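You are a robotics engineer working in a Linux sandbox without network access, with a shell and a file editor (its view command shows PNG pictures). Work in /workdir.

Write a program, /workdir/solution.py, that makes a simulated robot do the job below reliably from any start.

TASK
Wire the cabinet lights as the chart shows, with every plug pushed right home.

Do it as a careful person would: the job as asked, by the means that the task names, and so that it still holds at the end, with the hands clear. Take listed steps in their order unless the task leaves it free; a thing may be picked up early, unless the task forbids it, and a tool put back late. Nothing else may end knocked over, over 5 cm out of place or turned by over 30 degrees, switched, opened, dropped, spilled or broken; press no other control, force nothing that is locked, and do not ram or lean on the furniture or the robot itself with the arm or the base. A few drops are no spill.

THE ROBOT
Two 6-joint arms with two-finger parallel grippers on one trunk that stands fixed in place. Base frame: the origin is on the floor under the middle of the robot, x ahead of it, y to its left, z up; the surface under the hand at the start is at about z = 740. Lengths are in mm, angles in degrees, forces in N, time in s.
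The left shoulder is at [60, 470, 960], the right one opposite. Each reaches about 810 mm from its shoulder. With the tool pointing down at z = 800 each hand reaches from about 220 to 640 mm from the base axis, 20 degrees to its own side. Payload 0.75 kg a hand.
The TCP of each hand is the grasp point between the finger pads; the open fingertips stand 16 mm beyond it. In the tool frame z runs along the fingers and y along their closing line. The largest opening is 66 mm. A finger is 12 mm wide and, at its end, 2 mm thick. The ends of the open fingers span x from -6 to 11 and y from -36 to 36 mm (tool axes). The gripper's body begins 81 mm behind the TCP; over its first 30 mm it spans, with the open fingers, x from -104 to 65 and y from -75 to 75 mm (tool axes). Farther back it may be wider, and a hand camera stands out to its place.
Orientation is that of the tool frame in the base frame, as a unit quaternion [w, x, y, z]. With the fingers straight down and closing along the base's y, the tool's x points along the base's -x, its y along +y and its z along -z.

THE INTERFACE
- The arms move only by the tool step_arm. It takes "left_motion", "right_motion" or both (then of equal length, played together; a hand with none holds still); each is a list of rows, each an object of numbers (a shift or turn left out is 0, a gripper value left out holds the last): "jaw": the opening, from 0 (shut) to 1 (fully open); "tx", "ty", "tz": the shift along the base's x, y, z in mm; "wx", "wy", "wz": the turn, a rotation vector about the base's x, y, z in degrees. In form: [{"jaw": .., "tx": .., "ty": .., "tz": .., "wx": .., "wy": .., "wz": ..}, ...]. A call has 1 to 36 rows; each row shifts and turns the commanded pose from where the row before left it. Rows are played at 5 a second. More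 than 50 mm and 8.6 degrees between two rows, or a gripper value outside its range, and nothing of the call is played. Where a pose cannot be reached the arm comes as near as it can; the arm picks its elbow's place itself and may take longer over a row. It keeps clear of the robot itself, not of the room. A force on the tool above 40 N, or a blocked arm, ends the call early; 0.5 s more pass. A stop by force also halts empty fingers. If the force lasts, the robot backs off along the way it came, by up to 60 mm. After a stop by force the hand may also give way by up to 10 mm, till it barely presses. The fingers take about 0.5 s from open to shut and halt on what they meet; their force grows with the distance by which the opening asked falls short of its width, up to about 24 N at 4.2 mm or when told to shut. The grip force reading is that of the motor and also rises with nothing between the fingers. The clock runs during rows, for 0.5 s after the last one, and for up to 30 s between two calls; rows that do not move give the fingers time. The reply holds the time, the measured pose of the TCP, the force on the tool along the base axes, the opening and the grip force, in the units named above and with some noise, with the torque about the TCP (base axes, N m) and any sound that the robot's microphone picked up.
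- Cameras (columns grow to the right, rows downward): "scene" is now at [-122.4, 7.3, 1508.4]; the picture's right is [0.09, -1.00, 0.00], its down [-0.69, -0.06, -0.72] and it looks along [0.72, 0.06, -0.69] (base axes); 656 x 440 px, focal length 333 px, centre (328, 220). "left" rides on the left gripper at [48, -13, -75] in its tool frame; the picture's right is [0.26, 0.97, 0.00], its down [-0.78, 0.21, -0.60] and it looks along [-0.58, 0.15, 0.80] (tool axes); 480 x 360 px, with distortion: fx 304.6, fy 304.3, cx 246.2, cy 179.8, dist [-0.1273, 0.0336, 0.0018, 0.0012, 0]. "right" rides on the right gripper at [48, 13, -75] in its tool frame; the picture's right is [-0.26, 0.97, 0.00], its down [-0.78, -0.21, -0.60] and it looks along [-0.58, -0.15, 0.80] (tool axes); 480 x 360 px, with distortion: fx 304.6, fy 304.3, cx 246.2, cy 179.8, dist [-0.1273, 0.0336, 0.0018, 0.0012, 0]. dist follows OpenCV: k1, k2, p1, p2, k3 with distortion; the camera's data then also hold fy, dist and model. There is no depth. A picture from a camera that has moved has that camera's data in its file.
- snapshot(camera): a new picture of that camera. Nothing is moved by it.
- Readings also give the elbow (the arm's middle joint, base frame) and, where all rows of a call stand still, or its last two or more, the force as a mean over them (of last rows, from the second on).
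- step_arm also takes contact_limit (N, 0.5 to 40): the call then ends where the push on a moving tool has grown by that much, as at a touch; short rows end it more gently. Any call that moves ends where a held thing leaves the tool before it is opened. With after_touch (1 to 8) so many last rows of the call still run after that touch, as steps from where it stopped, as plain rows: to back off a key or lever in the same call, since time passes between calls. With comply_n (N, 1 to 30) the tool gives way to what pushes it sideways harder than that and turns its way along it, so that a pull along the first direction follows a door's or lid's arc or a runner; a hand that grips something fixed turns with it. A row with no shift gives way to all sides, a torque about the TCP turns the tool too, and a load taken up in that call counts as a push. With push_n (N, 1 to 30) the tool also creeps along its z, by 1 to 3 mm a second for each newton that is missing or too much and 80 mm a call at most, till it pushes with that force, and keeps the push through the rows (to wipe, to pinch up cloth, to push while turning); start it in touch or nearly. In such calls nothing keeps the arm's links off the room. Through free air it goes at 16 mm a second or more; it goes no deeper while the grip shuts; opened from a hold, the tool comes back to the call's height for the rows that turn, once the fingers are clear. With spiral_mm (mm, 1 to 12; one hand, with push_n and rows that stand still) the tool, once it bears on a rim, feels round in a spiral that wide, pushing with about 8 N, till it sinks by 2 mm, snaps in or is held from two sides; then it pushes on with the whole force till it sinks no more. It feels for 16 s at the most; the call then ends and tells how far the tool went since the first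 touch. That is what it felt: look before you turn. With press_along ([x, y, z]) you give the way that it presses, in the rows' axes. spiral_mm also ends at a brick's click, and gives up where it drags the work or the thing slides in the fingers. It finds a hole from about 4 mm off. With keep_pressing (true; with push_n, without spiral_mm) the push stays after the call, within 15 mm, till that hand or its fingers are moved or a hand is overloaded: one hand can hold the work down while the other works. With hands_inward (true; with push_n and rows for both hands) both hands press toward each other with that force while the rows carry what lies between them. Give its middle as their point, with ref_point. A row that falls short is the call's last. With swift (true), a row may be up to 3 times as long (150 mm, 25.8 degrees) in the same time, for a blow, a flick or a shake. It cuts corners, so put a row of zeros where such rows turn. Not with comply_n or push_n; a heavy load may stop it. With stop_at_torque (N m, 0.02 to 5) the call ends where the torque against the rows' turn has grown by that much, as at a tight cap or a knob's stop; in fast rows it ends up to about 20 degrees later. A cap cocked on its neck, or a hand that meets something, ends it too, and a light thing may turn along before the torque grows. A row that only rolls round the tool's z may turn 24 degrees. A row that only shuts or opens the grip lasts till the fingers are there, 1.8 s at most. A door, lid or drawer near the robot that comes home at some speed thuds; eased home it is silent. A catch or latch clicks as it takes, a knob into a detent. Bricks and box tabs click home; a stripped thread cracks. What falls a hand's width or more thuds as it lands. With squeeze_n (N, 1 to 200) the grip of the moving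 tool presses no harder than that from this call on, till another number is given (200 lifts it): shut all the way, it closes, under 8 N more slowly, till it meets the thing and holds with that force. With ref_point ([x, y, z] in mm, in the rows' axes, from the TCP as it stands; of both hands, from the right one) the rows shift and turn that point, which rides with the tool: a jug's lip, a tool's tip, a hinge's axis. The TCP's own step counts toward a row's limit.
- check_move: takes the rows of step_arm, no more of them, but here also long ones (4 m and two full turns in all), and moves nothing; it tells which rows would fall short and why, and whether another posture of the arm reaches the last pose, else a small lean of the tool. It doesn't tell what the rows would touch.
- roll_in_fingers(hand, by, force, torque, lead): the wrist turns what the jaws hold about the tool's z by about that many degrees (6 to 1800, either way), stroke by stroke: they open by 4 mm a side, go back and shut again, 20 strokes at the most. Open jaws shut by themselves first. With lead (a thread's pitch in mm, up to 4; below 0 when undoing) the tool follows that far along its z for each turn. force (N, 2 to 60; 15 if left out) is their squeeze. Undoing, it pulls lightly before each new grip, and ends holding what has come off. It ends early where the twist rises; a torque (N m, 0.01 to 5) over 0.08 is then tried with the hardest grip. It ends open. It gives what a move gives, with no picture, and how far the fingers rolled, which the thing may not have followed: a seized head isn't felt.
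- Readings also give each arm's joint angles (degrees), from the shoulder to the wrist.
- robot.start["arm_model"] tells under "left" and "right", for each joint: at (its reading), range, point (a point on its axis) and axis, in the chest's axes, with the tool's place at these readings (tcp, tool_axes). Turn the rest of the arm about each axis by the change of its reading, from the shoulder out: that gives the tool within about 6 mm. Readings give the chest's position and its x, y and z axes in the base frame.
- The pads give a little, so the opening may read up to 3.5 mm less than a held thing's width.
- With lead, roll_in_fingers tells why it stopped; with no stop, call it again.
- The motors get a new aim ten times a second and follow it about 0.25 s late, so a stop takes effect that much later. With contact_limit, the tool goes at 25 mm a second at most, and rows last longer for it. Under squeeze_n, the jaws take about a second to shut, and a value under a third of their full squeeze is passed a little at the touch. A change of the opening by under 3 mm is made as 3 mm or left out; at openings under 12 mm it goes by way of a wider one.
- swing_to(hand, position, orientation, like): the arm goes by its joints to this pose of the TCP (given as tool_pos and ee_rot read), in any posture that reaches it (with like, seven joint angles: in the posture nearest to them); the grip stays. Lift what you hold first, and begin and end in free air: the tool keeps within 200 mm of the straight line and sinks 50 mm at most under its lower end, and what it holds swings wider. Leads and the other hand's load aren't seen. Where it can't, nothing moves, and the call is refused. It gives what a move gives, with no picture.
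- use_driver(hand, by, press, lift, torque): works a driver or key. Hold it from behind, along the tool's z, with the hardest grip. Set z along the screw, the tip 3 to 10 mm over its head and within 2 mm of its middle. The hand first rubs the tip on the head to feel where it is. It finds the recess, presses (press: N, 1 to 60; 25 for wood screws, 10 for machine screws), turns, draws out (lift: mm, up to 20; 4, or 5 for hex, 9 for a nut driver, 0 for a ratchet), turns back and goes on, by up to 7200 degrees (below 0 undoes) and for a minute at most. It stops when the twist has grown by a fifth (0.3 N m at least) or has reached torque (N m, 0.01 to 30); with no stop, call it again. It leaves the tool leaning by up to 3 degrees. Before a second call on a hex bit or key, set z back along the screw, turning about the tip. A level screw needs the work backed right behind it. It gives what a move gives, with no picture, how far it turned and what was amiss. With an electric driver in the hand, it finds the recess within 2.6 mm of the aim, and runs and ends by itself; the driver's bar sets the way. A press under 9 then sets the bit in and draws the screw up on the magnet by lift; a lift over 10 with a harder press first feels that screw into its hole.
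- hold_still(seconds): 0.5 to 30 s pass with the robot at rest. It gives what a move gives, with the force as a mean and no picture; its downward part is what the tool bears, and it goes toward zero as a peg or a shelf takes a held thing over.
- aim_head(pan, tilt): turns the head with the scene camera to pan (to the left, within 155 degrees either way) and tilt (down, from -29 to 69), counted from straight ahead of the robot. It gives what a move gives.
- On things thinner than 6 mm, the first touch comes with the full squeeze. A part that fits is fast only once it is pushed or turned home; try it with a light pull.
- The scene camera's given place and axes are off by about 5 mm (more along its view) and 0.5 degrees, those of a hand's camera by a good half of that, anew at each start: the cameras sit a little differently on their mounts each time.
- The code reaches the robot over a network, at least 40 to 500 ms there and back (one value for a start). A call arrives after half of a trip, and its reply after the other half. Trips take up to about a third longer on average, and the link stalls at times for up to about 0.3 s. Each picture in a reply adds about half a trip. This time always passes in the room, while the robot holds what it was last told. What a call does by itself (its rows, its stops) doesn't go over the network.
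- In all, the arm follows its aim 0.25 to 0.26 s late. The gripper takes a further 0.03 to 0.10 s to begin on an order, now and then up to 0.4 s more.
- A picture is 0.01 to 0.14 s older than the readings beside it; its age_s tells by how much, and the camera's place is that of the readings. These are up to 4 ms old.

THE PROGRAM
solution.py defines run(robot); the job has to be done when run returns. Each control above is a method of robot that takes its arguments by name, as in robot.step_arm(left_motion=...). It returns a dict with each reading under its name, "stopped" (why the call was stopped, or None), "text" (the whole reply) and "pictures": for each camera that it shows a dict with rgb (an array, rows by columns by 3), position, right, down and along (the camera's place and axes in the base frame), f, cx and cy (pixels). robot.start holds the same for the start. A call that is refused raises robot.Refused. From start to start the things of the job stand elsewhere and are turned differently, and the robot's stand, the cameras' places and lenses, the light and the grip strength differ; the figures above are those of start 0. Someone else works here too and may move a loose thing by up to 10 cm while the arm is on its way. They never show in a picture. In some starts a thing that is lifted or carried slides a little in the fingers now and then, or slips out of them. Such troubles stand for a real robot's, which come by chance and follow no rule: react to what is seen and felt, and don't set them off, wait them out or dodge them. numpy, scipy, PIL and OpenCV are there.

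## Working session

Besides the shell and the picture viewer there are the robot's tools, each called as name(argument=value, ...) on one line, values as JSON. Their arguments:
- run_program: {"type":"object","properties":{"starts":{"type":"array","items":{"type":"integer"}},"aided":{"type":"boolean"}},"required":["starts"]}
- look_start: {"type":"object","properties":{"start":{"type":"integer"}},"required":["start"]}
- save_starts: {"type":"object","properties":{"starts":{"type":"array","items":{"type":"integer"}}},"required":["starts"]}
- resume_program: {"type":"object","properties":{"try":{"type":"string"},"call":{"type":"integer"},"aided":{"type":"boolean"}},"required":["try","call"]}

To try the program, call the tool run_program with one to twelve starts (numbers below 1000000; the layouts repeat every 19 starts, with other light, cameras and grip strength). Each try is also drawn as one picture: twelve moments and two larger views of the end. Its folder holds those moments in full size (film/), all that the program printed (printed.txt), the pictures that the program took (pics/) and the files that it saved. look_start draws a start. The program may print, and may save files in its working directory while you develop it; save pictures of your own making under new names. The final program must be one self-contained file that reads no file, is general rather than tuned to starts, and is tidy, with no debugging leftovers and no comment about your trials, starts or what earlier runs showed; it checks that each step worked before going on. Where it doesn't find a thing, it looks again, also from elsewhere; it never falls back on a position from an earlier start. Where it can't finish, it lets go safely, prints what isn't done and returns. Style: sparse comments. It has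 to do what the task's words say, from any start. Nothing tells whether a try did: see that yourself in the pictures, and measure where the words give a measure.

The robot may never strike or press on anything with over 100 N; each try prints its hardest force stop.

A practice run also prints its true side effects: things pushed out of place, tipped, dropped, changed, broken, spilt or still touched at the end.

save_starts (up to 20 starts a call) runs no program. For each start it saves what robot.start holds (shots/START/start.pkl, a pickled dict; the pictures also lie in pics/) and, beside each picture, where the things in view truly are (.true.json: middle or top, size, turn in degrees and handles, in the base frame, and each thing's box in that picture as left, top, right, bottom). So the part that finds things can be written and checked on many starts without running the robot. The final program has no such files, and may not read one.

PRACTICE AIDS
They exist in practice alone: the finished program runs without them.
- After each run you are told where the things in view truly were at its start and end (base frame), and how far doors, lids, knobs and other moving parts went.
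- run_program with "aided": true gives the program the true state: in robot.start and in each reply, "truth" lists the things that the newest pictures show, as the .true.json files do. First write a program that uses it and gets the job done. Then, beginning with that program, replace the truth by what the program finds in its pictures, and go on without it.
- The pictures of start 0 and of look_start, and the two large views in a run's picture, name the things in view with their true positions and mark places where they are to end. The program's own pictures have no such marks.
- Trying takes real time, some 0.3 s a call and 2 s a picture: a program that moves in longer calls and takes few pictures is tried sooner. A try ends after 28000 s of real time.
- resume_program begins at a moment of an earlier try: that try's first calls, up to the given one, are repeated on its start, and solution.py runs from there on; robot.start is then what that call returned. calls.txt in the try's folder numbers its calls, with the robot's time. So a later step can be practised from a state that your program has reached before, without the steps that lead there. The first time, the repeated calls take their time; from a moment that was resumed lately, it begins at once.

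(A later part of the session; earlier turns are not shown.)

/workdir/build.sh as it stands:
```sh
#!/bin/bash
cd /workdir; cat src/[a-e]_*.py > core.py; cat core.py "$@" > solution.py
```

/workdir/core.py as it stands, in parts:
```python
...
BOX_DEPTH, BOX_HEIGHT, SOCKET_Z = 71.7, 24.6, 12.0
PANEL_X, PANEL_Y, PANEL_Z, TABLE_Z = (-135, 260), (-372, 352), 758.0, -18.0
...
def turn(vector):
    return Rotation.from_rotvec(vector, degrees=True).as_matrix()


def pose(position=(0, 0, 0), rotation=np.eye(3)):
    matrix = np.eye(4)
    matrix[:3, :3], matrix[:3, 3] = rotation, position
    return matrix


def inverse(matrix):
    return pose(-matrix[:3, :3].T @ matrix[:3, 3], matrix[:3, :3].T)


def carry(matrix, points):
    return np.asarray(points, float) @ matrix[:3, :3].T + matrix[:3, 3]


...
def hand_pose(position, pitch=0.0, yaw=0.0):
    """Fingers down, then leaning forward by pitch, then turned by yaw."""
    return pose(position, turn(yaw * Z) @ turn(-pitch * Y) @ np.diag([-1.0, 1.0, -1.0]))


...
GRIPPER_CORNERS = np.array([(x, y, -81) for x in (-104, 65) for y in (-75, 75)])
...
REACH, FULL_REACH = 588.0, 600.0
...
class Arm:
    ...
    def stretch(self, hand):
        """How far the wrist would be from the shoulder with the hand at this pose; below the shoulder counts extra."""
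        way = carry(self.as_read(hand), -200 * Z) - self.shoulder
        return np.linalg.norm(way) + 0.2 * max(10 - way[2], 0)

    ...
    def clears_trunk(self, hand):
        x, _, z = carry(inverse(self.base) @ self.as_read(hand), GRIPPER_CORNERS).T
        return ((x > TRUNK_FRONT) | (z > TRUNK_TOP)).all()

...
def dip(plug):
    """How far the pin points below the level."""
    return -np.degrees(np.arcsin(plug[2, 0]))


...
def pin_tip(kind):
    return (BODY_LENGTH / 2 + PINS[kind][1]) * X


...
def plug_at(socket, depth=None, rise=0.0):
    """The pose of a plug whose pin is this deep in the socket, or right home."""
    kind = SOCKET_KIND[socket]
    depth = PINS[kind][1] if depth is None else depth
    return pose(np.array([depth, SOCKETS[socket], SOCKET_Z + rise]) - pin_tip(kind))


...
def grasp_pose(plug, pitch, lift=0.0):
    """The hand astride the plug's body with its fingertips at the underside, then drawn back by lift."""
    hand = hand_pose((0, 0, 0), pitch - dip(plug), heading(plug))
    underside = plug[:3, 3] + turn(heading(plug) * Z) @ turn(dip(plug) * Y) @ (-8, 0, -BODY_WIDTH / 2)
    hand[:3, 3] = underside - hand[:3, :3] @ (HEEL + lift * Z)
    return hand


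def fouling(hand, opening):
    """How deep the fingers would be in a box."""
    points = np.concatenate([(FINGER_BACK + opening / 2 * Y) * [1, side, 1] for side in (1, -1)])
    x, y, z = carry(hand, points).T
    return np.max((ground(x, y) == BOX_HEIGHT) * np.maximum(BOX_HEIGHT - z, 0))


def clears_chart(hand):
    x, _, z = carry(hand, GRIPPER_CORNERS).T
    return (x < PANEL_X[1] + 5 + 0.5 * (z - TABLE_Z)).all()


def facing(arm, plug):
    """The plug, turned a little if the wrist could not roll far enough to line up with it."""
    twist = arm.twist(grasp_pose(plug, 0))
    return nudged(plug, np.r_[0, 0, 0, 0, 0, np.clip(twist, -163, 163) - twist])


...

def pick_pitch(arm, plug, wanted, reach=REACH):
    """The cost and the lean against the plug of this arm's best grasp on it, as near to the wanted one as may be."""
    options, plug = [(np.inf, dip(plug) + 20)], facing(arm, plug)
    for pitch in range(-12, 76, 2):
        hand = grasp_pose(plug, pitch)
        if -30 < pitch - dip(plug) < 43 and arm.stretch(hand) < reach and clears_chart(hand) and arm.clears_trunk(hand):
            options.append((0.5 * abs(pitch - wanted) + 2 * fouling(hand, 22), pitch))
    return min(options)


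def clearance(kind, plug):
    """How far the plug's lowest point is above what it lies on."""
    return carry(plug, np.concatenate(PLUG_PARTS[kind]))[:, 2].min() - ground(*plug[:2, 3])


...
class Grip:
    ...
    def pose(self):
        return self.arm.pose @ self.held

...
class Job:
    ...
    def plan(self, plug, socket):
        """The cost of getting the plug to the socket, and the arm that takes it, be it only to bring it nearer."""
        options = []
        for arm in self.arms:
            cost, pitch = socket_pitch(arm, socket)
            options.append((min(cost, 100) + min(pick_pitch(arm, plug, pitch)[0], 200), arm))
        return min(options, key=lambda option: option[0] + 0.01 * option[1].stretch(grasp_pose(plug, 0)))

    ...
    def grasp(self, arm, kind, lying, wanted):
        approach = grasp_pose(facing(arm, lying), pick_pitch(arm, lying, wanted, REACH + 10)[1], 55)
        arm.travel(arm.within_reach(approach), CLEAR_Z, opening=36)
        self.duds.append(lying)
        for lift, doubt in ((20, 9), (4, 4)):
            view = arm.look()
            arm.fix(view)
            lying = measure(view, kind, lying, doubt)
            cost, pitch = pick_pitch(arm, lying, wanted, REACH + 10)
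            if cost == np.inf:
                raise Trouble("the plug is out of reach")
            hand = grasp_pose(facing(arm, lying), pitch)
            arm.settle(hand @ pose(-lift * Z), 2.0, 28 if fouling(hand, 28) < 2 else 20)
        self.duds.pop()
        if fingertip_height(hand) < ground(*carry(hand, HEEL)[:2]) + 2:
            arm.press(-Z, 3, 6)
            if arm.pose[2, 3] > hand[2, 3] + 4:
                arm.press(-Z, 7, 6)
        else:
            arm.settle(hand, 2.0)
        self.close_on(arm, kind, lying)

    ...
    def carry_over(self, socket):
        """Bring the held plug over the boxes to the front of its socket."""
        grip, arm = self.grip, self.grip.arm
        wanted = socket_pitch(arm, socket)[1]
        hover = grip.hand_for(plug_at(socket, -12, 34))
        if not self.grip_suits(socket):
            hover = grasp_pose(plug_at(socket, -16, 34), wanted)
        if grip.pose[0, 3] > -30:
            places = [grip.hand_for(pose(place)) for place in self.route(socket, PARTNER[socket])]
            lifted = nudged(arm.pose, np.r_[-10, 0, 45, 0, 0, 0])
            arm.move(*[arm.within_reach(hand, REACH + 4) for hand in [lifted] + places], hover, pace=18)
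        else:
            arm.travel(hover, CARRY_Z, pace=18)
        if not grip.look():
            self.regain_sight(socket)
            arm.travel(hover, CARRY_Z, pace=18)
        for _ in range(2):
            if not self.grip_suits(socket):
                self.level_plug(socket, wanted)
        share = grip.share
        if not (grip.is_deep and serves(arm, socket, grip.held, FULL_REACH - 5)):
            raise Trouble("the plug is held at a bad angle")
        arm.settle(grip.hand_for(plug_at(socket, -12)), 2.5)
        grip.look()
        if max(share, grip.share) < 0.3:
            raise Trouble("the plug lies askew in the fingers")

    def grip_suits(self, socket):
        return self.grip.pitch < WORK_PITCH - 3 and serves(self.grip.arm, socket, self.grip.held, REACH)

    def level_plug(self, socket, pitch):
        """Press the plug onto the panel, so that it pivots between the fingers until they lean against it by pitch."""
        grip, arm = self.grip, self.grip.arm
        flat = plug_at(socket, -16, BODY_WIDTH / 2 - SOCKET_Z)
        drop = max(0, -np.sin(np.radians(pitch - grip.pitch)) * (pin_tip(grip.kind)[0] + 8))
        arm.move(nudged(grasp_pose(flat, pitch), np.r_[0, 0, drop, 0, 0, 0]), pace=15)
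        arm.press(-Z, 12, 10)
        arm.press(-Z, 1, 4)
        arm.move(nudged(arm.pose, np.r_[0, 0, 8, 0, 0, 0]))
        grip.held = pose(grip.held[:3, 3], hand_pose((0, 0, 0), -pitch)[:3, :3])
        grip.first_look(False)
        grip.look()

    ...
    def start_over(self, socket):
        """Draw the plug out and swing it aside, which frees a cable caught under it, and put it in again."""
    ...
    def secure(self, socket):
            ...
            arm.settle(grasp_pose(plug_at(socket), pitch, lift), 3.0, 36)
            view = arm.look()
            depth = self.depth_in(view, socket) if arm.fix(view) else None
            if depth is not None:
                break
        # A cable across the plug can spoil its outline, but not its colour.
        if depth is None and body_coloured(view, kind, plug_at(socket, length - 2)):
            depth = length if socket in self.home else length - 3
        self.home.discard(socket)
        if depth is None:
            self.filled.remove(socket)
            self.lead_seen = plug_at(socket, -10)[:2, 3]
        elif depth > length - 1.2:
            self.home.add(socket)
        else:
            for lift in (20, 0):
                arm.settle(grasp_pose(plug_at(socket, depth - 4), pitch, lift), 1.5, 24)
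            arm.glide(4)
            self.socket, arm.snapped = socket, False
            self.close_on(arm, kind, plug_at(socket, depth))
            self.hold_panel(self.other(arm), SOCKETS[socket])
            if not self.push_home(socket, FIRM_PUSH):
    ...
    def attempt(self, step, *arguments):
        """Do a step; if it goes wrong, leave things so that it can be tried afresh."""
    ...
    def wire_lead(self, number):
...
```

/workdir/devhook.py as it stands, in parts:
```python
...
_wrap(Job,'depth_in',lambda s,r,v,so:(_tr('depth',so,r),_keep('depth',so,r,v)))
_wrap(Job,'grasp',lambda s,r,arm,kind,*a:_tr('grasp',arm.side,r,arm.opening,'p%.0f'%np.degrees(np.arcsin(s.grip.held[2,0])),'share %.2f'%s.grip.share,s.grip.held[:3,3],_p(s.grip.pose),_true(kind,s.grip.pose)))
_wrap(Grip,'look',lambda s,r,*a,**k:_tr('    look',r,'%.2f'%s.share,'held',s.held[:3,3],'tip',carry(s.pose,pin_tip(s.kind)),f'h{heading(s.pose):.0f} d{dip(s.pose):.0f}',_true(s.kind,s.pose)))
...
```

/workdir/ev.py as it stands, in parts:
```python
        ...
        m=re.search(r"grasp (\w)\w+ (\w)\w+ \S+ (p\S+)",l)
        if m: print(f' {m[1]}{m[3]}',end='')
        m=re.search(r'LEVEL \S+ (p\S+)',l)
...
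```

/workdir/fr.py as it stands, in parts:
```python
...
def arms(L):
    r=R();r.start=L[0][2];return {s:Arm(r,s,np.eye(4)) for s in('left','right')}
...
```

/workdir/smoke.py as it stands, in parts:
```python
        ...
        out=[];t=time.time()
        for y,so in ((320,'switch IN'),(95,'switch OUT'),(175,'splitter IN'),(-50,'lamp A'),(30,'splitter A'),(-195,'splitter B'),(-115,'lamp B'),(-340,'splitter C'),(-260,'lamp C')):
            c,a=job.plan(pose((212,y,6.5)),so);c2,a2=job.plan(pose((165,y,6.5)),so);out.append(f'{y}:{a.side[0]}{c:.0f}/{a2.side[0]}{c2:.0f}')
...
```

```bash
cd /workdir && cat > ed.py <<'E'
def sub(path,old,new):
    s=open(path).read();assert s.count(old)==1,(s.count(old),old[:70]);open(path,'w').write(s.replace(old,new))
def between(path,a,b,new):
    s=open(path).read();i=s.index(a);j=s.index(b,i);open(path,'w').write(s[:i]+new+s[j:])
G,V,A,F,T=['/workdir/src/'+n+'.py' for n in('a_geometry','b_vision','c_arm','d_find','e_task')];D='/workdir/devhook.py'
E
python - <<'E'
from ed import *
between(T,'def clears_chart','def facing','''def clears_room(hand):
    """Whether the gripper's body is clear of the boxes, the panel and the chart behind it."""
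    x, _, z = carry(hand, GRIPPER_CORNERS).T
    return ((z > 8 + BOX_HEIGHT * (x < BOX_DEPTH + 10)) & (x < PANEL_X[1] + 5 + 0.5 * (z - TABLE_Z))).all()


''')
between(T,'def pick_pitch','def clearance','''def best_grasp(arm, plug, wanted, reach=REACH):
    """The cost and the pose of this arm's best grasp on the plug, leaning as nearly by the wanted pitch as may be."""
    plug = facing(arm, plug)
    options = [(np.inf, grasp_pose(plug, dip(plug) + 20))]
    # Leaning sideways toward the shoulder adds to the reach; the plug then rolls into line with the pads.
    side = -np.sign(carry(inverse(plug), arm.shoulder)[1])
    for roll in (0, 10, 18):
        rolled = plug @ pose(rotation=turn(side * roll * X)) @ inverse(plug)
        for pitch in range(-12, 76, 2):
            hand = rolled @ grasp_pose(plug, pitch)
            if -30 < pitch - dip(plug) < 43 and arm.stretch(hand) < reach and clears_room(hand) and arm.clears_trunk(hand):
                options.append((0.5 * abs(pitch - wanted) + 1.2 * roll + 2 * fouling(hand, 22), hand))
    return min(options, key=lambda option: option[0])


''')
sub(T,'min(pick_pitch(arm, plug, pitch)[0], 200)','min(best_grasp(arm, plug, pitch)[0], 200)')
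sub(T,'''        approach = grasp_pose(facing(arm, lying), pick_pitch(arm, lying, wanted, REACH + 10)[1], 55)
''','''        approach = best_grasp(arm, lying, wanted, REACH + 5)[1] @ pose(-55 * Z)
''')
sub(T,'''            cost, pitch = pick_pitch(arm, lying, wanted, REACH + 10)
''','''            cost, hand = best_grasp(arm, lying, wanted, REACH + 8)
''')
sub(T,'''            hand = grasp_pose(facing(arm, lying), pitch)
''','')
sub(T,'''        for _ in range(2):
            if not self.grip_suits(socket):
''','''        for _ in range(2):
            if not self.grip_suits(socket) and grip.pitch > wanted + 3:
''')
sub(T,'''        drop = max(0, -np.sin(np.radians(pitch - grip.pitch)) * (pin_tip(grip.kind)[0] + 8))
''','''        pivot = pose(-8 * X)
        drop = np.sin(np.radians(grip.pitch - pitch)) * (pin_tip(grip.kind)[0] + 8)
''')
sub(T,'''        grip.held = pose(grip.held[:3, 3], hand_pose((0, 0, 0), -pitch)[:3, :3])
''','''        grip.held = grip.held @ pivot @ pose(rotation=turn((pitch - grip.pitch) * Y)) @ inverse(pivot)
''')
sub(T,'''        self.home.discard(socket)
        if depth is None:
            self.filled.remove(socket)
            self.lead_seen = plug_at(socket, -10)[:2, 3]
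        elif depth > length - 1.2:
''','''        allowed = 2.5 if socket in self.home else 1.2
        self.home.discard(socket)
        if depth is None:
            self.filled.remove(socket)
            self.lead_seen = plug_at(socket, -10)[:2, 3]
        elif depth > length - allowed:
''')
sub(D,"arm.side,r,arm.opening,","arm.side,'r%.0f'%np.degrees(np.arcsin(arm.pose[2,1])),arm.opening,")
sub('/workdir/ev.py','''grasp (\\w)\\w+ (\\w)\\w+ \\S+ (p\\S+)''','''grasp (\\w)\\w+ (\\S+) \\S+ (p\\S+)''')
sub('/workdir/ev.py',"""print(f' {m[1]}{m[3]}',end='')""","""print(f' {m[1]}{m[3]}'+(m[2] if m[2][0]=='r' and abs(int(m[2][1:]))>4 else ''),end='')""")
sub('/workdir/smoke.py',"((320,'switch IN'),(95,'switch OUT'),(175,'splitter IN'),(-50,'lamp A'),(30,'splitter A'),(-195,'splitter B'),(-115,'lamp B'),(-340,'splitter C'),(-260,'lamp C'))","((240,'switch IN'),(175,'switch OUT'),(95,'splitter IN'),(30,'lamp A'),(-50,'splitter A'),(-115,'splitter B'),(-195,'lamp B'),(-260,'splitter C'),(-340,'lamp C'))")
E
./build.sh devhook.py; python smoke.py plan; python - <<'E'
from core import *
np.set_printoptions(precision=2,suppress=True)
p=pose((100,0,6.5));r=p@pose(rotation=turn(-18*X))@inverse(p)
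print(carry(r@grasp_pose(p,0),-200*Z), 'wrist should be at +y for shoulder at +y (side=-1)')
E
timeout 900 python smoke.py 014_start59 2>&1 | tail -5 | cut -c1-1500
```

```text
(290, -30) 240:l0/l0 175:l0/l0 95:l7/l6 30:l11/l4 -50:r0/r0 -115:r0/r0 -195:r0/r0 -260:r0/r0 -340:r0/r0 0.026s
(290, 70) 240:l0/l0 175:l0/l0 95:l0/l0 30:l0/l0 -50:l7/l1 -115:r3/r0 -195:r0/r0 -260:r0/r0 -340:r0/r0 0.026s
(340, 120) 240:l0/l0 175:l0/l0 95:l0/l0 30:l0/l0 -50:l7/l0 -115:l24/l11 -195:r6/r0 -260:r1/r1 -340:r0/r0 0.025s
(380, -17) 240:l0/l0 175:l3/l0 95:l24/l17 30:l31/l16 -50:r14/r6 -115:r5/r0 -195:r0/r0 -260:r0/r0 -340:r0/r0 0.024s
(390, 20) 240:l0/l0 175:l1/l0 95:l15/l8 30:l19/l10 -50:r30/r15 -115:r11/r4 -195:r3/r0 -260:r0/r0 -340:r0/r0 0.024s
(390, 70) 240:l0/l0 175:l0/l0 95:l4/l0 30:l10/l4 -50:l40/l20 -115:r29/r14 -195:r7/r1 -260:r2/r0 -340:r0/r0 0.023s
(385, 141) 240:l0/l0 175:l0/l0 95:l0/l0 30:l3/l0 -50:l11/l4 -115:l29/l14 -195:r17/r9 -260:r14/r8 -340:r1/r0 0.024s
(390, 170) 240:l0/l0 175:l0/l0 95:l0/l0 30:l1/l0 -50:l8/l2 -115:l18/l9 -195:r31/r16 -260:r26/r20 -340:r3/r0 0.023s
[ 99.9   64.8  205.94] wrist should be at +y for shoulder at +y (side=-1)
find 9 2.6s; the fingers do not hold the plug
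let_go 16 0.0s; log used up
```

```bash
cd /workdir && cat > t2.py <<'E'
def _wire(self):
    for arm in self.arms: self.attempt(self.park, arm)
    for arm in self.arms[::-1]: self.attempt(self.overlook, arm, 0, 170 * arm.sign)
    ox=-self.arms[0].base[0,3];oy=-self.arms[0].base[1,3]
    if ox<330:
        g=Job.grasp;Job.grasp=lambda s,arm,kind,lying,w:g(s,arm,kind,lying,24)
        ph=Job.push_home;once=[]
        def push(s,so,lim):
            r=ph(s,so,lim)
            if not once:
                once.append(1);s.home.discard(so);s.start_over(so);r=ph(s,so,lim)
            return r
        Job.push_home=push
        self.wire_lead(0)
    elif oy<100: self.wire_lead(2)
    else: self.filled|={'lamp A','splitter A'};self.home|=self.filled;self.wire_lead(3)
Job.wire=_wire
E
./build.sh devhook.py t2.py
```

```text
(no output)
```

run_program(starts=[77,85,93], aided=true)

```text
start 77: the program ran to its end; ended at 273 s after 205 calls; force stops 0; side effects: cl panel is still touched; picture: runs/018_start77/film.png
truly, at the start (base frame, mm): black lead middle [413.0, 300.0, 761.0]; black plug middle [512.0, 340.0, 764.0], turned -90.0 degrees; black plug middle [512.0, 260.0, 764.0], turned -90.0 degrees; black lead middle [413.0, 155.0, 761.0]; black plug middle [512.0, 195.0, 764.0], turned -90.0 degrees; black plug middle [512.0, 115.0, 764.0], turned -90.0 degrees; white lead middle [413.0, 10.0, 761.0]; white plug middle [504.0, 50.0, 764.0], turned -90.0 degrees; white plug middle [504.0, -30.0, 764.0], turned -90.0 degrees; white lead middle [413.0, -135.0, 761.0]; white plug middle [504.0, -95.0, 764.0], turned -90.0 degrees; white plug middle [504.0, -175.0, 764.0], turned -90.0 degrees; white lead middle [413.0, -280.0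, 761.0]; white plug middle [504.0, -240.0, 764.0], turned -90.0 degrees; light panel middle [353.0, 10.0, 762.0], turned -90.0 degrees; wiring chart middle [669.0, 52.0, 873.0], turned -89.0 degrees
truly, at the end (base frame, mm): black lead middle [244.0, 217.0, 792.0]; black plug middle [287.0, 271.0, 771.0], turned 90.0 degrees; black plug middle [287.0, 193.0, 771.0], turned -90.0 degrees; black lead middle [413.0, 155.0, 761.0]; black plug middle [512.0, 196.0, 764.0], turned -90.0 degrees; black plug middle [513.0, 116.0, 764.0], turned -90.0 degrees; white lead middle [413.0, 10.0, 761.0]; white lead middle [413.0, -135.0, 761.0]; white lead middle [413.0, -280.0, 761.0]; light panel middle [353.0, 11.0, 762.0], turned -90.0 degrees; wiring chart middle [669.0, 52.0, 873.0], turned -89.0 degrees; orange t-shirt middle [388.0, 548.0, 784.0], its own corners (two of the hem, then the upper outer ends) [[380.0, 642.0, 743.0], [406.0, 538.0, 742.0], [259.0, 629.0, 752.0], [447.0, 617.0, 741.0]], the middle of its top edge [356.0, 438.0, 745.0], 12% lying open
Not plugged home: switch OUT, splitter IN, lamp A, splitter A, splitter B, lamp B, splitter C, lamp C

start 85: the program ran to its end; ended at 230 s after 137 calls; force stops 0; side effects: cl panel is still touched; picture: runs/018_start85/film.png
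truly, at the start (base frame, mm): black lead middle [513.0, 300.0, 761.0]; black plug middle [612.0, 340.0, 764.0], turned -90.0 degrees; black plug middle [612.0, 260.0, 764.0], turned -90.0 degrees; black lead middle [513.0, 155.0, 761.0]; black plug middle [612.0, 195.0, 764.0], turned -90.0 degrees; black plug middle [612.0, 115.0, 764.0], turned -90.0 degrees; white lead middle [513.0, 10.0, 761.0]; white plug middle [604.0, 50.0, 764.0], turned -90.0 degrees; white plug middle [604.0, -30.0, 764.0], turned -90.0 degrees; white lead middle [513.0, -135.0, 761.0]; white plug middle [604.0, -95.0, 764.0], turned -90.0 degrees; white plug middle [604.0, -175.0, 764.0], turned -90.0 degrees; white lead middle [513.0, -280.0, 761.0]; white plug middle [604.0, -240.0, 764.0], turned -90.0 degrees; white plug middle [604.0, -320.0, 764.0], turned -90.0 degrees; light panel middle [453.0, 10.0, 762.0], turned -90.0 degrees
truly, at the end (base frame, mm): black lead middle [513.0, 300.0, 761.0]; black plug middle [612.0, 340.0, 764.0], turned -90.0 degrees; black plug middle [612.0, 260.0, 764.0], turned -90.0 degrees; black lead middle [508.0, 156.0, 763.0]; black plug middle [606.0, 195.0, 764.0], turned -90.0 degrees; black plug middle [607.0, 116.0, 764.0], turned -91.0 degrees; white lead middle [362.0, -2.0, 777.0]; white plug middle [379.0, 80.0, 771.0], turned 90.0 degrees; white plug middle [379.0, -38.0, 772.0], turned -91.0 degrees; white lead middle [513.0, -135.0, 761.0]; white plug middle [604.0, -95.0, 764.0], turned -90.0 degrees; white plug middle [604.0, -175.0, 764.0], turned -90.0 degrees; white plug middle [604.0, -240.0, 764.0], turned -90.0 degrees; white plug middle [604.0, -320.0, 764.0], turned -90.0 degrees; light panel middle [453.0, 10.0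, 762.0], turned -90.0 degrees; wiring chart middle [760.0, 10.0, 873.0], turned -90.0 degrees
Not plugged home: driver OUT, switch IN, switch OUT, splitter IN, splitter B, lamp B, splitter C, lamp C

start 93: the program ran to its end; ended at 224 s after 144 calls; force stops 0; side effects: cl panel is still touched; picture: runs/018_start93/film.png
truly, at the start (base frame, mm): black lead middle [513.0, 450.0, 761.0]; black plug middle [612.0, 490.0, 764.0], turned -90.0 degrees; black plug middle [612.0, 410.0, 764.0], turned -90.0 degrees; black lead middle [513.0, 305.0, 761.0]; black plug middle [612.0, 345.0, 764.0], turned -90.0 degrees; black plug middle [612.0, 265.0, 764.0], turned -90.0 degrees; white lead middle [513.0, 160.0, 761.0]; white plug middle [604.0, 200.0, 764.0], turned -90.0 degrees; white plug middle [604.0, 120.0, 764.0], turned -90.0 degrees; white lead middle [513.0, 15.0, 761.0]; white plug middle [604.0, 55.0, 764.0], turned -90.0 degrees; white plug middle [604.0, -25.0, 764.0], turned -90.0 degrees; white lead middle [513.0, -130.0, 761.0]; white plug middle [604.0, -90.0, 764.0], turned -90.0 degrees; white plug middle [604.0, -170.0, 764.0], turned -90.0 degrees; light panel middle [453.0, 160.0, 762.0], turned -90.0 degrees
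truly, at the end (base frame, mm): black lead middle [513.0, 305.0, 761.0]; white lead middle [513.0, 160.0, 761.0]; white plug middle [604.0, 120.0, 764.0], turned -90.0 degrees; white lead middle [361.0, -6.0, 775.0]; white plug middle [379.0, 78.0, 771.0], turned 89.0 degrees; white plug middle [379.0, -40.0, 771.0], turned -90.0 degrees; white lead middle [513.0, -130.0, 761.0]; white plug middle [604.0, -90.0, 764.0], turned -90.0 degrees; white plug middle [604.0, -170.0, 764.0], turned -90.0 degrees; light panel middle [453.0, 160.0, 762.0], turned -90.0 degrees; wiring chart middle [760.0, 160.0, 873.0], turned -90.0 degrees; rubber mallet middle [640.0, -423.0, 889.0], turned 90.0 degrees
Not plugged home: driver OUT, switch IN, switch OUT, splitter IN, splitter C, lamp C
```

```bash
cd /workdir; python ev.py 018_start{77,85,93}; grep -h "grasp \|LEVEL\|TROUBLE\|HOME\|drag\|!!" runs/018_start{77,85,93}/trace.txt | cut -c1-170; awk '/enter done/{c++} c==1' runs/018_start77/trace.txt | grep -v "      fi" | cut -c1-130 | head -64
```

```text
== 018_start77
 11:1(210,239 h0)>wIN lp25 Lp12 Lp9 HOME OVER HOME
 144:2(119,285 h49)>dOUT lp25 Lp8 HOME
== 018_start85
 13:1(209,-50 h-1)>sA rp36r10 Lp-4 HOME
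 87:2(158,27 h29)>lA lp15r-10 HOME
== 018_start93
 13:1(210,-195 h-0)>lB rp40r10 Lp35 Lp28 HOME
 87:2(138,-150 h47)>sB lp4r-19 HOME
[20 37] grasp left r-0 11.8 p25 share 0.49 [-2.4 -0.1 13.7] [212.8 234.    5.4] h-1 d0 | err [ 0.8 -4.1 -1.6] true d0
[28 50] LEVEL 4 p12 share 0.36 [-1.4  0.2  8.5] [-58.2 175.2  19.5] h1 d9 | err [-1.3  0.3  1.9] true d7
[34 55] LEVEL 4 p9 share 0.37 [-2.5  0.  10.4] [-58.  173.3  14.9] h1 d5 | err [-0.1  0.4  0.1] true d4
[42 69]    drag [-4.2  5.8  2.3]
[70 98]    !! left heard: snap
[73 100] HOME switch IN
[86 117]    !! left heard: pop
[98 132]    drag [-2.7  3.3  0.4]
[131 164]    !! left heard: snap
[135 168] HOME switch IN
[152 208] grasp left r-0 11.8 p25 share 0.58 [-3.4  0.1 14.7] [121.4 286.    5.4] h48 d0 | err [ 1.  -0.5 -1.6] true d0
[160 222] LEVEL 4 p8 share 0.78 [-2.8 -0.2 10.4] [-56.2 251.4  16.2] h0 d4 | err [-0.2  0.4  0.6] true d3
[168 235]    drag [-3.8  3.7  2.5]
[198 265]    !! left heard: snap
[203 270] HOME driver OUT
[25 57] grasp right r10 12.0 p36 share 0.85 [-3.7  0.2 17.5] [212.5 -49.    7.4] h-0 d2 | err [-0.5  0.9  0.3] true d0
[33 70] LEVEL 4 p-4 share 0.54 [ 1.1  1.4 13.3] [-44.  -59.   16.9] h-0 d-7 | err [-5.1  1.   3.1] true d23
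[43 86]    drag [-11.2 -12.1  10.6]
[73 119]    !! right heard: snap
[78 124] HOME splitter A
[99 180] grasp left r-10 11.9 p15 share 0.48 [-3.5 -0.1 11.9] [160.9  26.    7.1] h30 d-0 | err [ 0.6  1.  -0.9] true d0
[109 201]    drag [-5.   7.2  1.8]
[130 221]    !! left heard: snap
[135 226] HOME lamp A
[26 56] grasp right r10 11.8 p40 share 0.97 [-3.3  0.1 17.6] [ 213.7 -193.2    7.4] h-0 d2 | err [0.7 1.8 0.3] true d0
[34 69] LEVEL 4 p35 share 0.80 [-2.8  0.2 15. ] [ -40.4 -215.7   20. ] h-2 d32 | err [-0.7  0.2  2. ] true d30
[40 76] LEVEL 4 p28 share 0.78 [-3.4  0.3 13.8] [ -37.7 -206.3   15.9] h0 d23 | err [-0.9  0.7  1.2] true d21
[49 90]    drag [-4.2 -8.2  3.3]
[73 110]    !! right heard: snap
[76 113] HOME lamp B
[102 173] grasp left r-19 11.9 p4 share 0.53 [-5.3  0.3 14.4] [ 143.5 -149.9    5.8] h47 d0 | err [ 2.9  0.6 -2.2] true d0
[114 194]    drag [-6.2  8.   1.4]
[137 214]    !! left heard: snap
[142 220] HOME splitter B
[53 76] enter done
[54 77]      shove [ 0.8 -0.8 -1. ] [-39.6 172.3  21.9] p9.0
[55 79]      shove [0.7 3.4 0.1] [-37.1 172.6  21.6] p9.2
[56 80]      shove [1.5 1.6 0.8] [-36.7 172.6  21.6] p9.3
[57 81]      shove [ 4.1  2.1 -2.6] [-35.9 172.7  21.4] p9.2
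[58 82]      shove [4.7 0.9 0.9] [-35.4 172.3  21.4] p9.3
[59 84]      shove [ 4.7 -0.6  2.9] [-33.8 172.6  21.8] p9.3
[60 85]      shove [4.3 2.1 2.7] [-30.9 172.7  21.7] p9.5
[61 86]      shove [5.  2.3 2.5] [-30.3 172.5  21.8] p9.6
[62 88]      shove [ 7.6 -2.7  2.8] [-29.7 172.8  21.9] p9.6
[63 89]      shove [9.5 1.7 1.1] [-29.  173.   21.7] p9.6
[64 90]      shove [11.3  4.1 -4.1] [-28.1 172.7  21.7] p9.9
[65 91]      shove [15.2 -3.5 -1.6] [-27.9 172.6  21.7] p9.9
[66 93]      shove [17.3  0.4 -2.2] [-27.4 172.5  21.8] p9.9
[67 94]      shove [13.2  3.1  1.3] [-23.4 172.9  21.8] p10.4
[68 95]      shove [13.5 -0.1  2.9] [-21.  172.8  22.3] p10.3
[69 96]      shove [13.4  2.7  3. ] [-19.8 173.1  22.4] p10.5
[70 98]    !! left heard: snap
[70 98]      shove [12.8  1.6  2.3] [-17.5 173.   22.5] p10.9
[71 99]      shove [ 2.7  4.4 -0.4] [-17.3 172.8  22.5] p10.8
[72 100]      shove [-4.   4.9  0.1] [-17.4 172.8  22.4] p10.6
[73 100]     look True 0.06 held [-2.6 -0.2 10.2] tip [ 29.9 172.5  14.4] h1 d-2 | err [-0.1  0.2  0.4] true d0
[73 100] HOME switch IN
[74 102]      shove [-9.   8.3  6.5] [-17.7 172.6  22.8] p10.9
[75 103]      shove [-12.6   8.9   4.9] [-17.8 172.7  22.9] p10.7
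[76 104]      shove [-15.   10.8   5.3] [-17.8 172.7  22.9] p10.7
[77 106]      shove [-17.4   9.1   9.4] [-18.3 172.6  23. ] p10.6
[78 107]      shove [-18.4  11.9   1.2] [-19.2 172.6  23.2] p10.6
[79 108]      shove [-18.6  10.8   1.4] [-21.4 172.5  22.9] p10.5
[80 109]      shove [-19.7  12.8   0.5] [-21.9 172.4  23. ] p10.5
[81 111]      shove [-18.4   7.6   0.7] [-23.6 172.1  22.7] p10.3
[82 112]      shove [-19.2  10.1   0.8] [-25.8 172.3  22.7] p10.1
[83 113]      shove [-18.6  10.5   2. ] [-26.6 172.1  22.7] p9.9
[84 114]      shove [-19.8  10.    1.8] [-27.8 172.1  22.5] p9.8
[85 116]      shove [-16.9  11.2  -0.3] [-33.2 172.2  21.9] p9.4
[86 117]    !! left heard: pop
[86 117]      shove [-10.9   6.6   0.2] [-40.3 171.7  21.3] p8.4
[87 118]      shove [-8.9  9.3  0.9] [-42.2 172.5  20.9] p8.4
[88 120]      shove [-8.6  8.5 -0.3] [-43.5 172.5  21. ] p8.4
[89 121]      shove [-7.3 10.1  1.3] [-46.7 174.   19.8] p8.2
[90 122]      shove [-6.3  7.8  1.5] [-49.3 173.9  19.4] p8.0
[91 123]      shove [-5.   6.6  1.2] [-52.9 175.1  19.1] p7.3
[92 123]     look True 0.23 held [-2.6 -0.2 10.2] tip [ -5.8 175.4   8.3] h0 d2 | err [-0.8  0.1 -0.8] true d-1
[94 127]     look True 0.73 held [-2.8 -0.2 10.1] tip [-14.7 173.4  34.5] h-1 d-3 | err [-0.6 -0.3 -0.1] true d-3
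[97 130]       settle [ 0.3 -0.4 -1.3  0.   0.   0.1]
[98 132]    drag [-2.7  3.3  0.4]
[99 132]     look True 0.55 held [-2.8 -0.2 10.1] tip [ -7.9 173.9  11. ] h0 d-0 | err [ 0.1 -0.1 -0. ] true d0
[101 133]     look True 0.45 held [-2.8 -0.2 10. ] tip [ -5.  172.2  12.6] h-0 d-0 | err [-0.  -0.8 -0.4] true d0
[103 134]     look True 0.58 held [-2.8 -0.2 10. ] tip [ -2.3 170.8  13.4] h0 d-0 | err [-0.3 -0.2 -0.7] true d0
[105 136]     look True 0.52 held [-2.8 -0.2 10. ] tip [ -1.9 171.7  12.7] h-0 d0 | err [ 0.1 -0.3 -0.1] true d0
[107 137]     look True 0.56 held [-2.7 -0.2 10. ] tip [ -0.2 173.5  11. ] h0 d0 | err [-0.2 -0.6 -0. ] true d0
[109 139]     look True 0.42 held [-2.8 -0.2 10. ] tip [  1.6 171.4  11.4] h0 d0 | err [-0.4 -0.7 -0.6] true d0
[111 140]     look True 0.30 held [-2.8 -0.2 10. ] tip [  1.8 171.4  11.5] h0 d0 | err [-0.2 -0.7 -0.3] true d0
[113 142]     look True 0.28 held [-2.8 -0.2 10. ] tip [  2.4 171.6  11.8] h-1 d0 | err [ 0.4 -0.1 -0.1] true d0
[114 144]    press left 7 [252.6, 187.2, 781.1] [-7.92, 2.9, 3.17]
[115 144]     look True 0.21 held [-2.8 -0.2 10. ] tip [ 10.  172.4  12.3] h-1 d-0 | err [ 0.   0.9 -0.7] true d0
```

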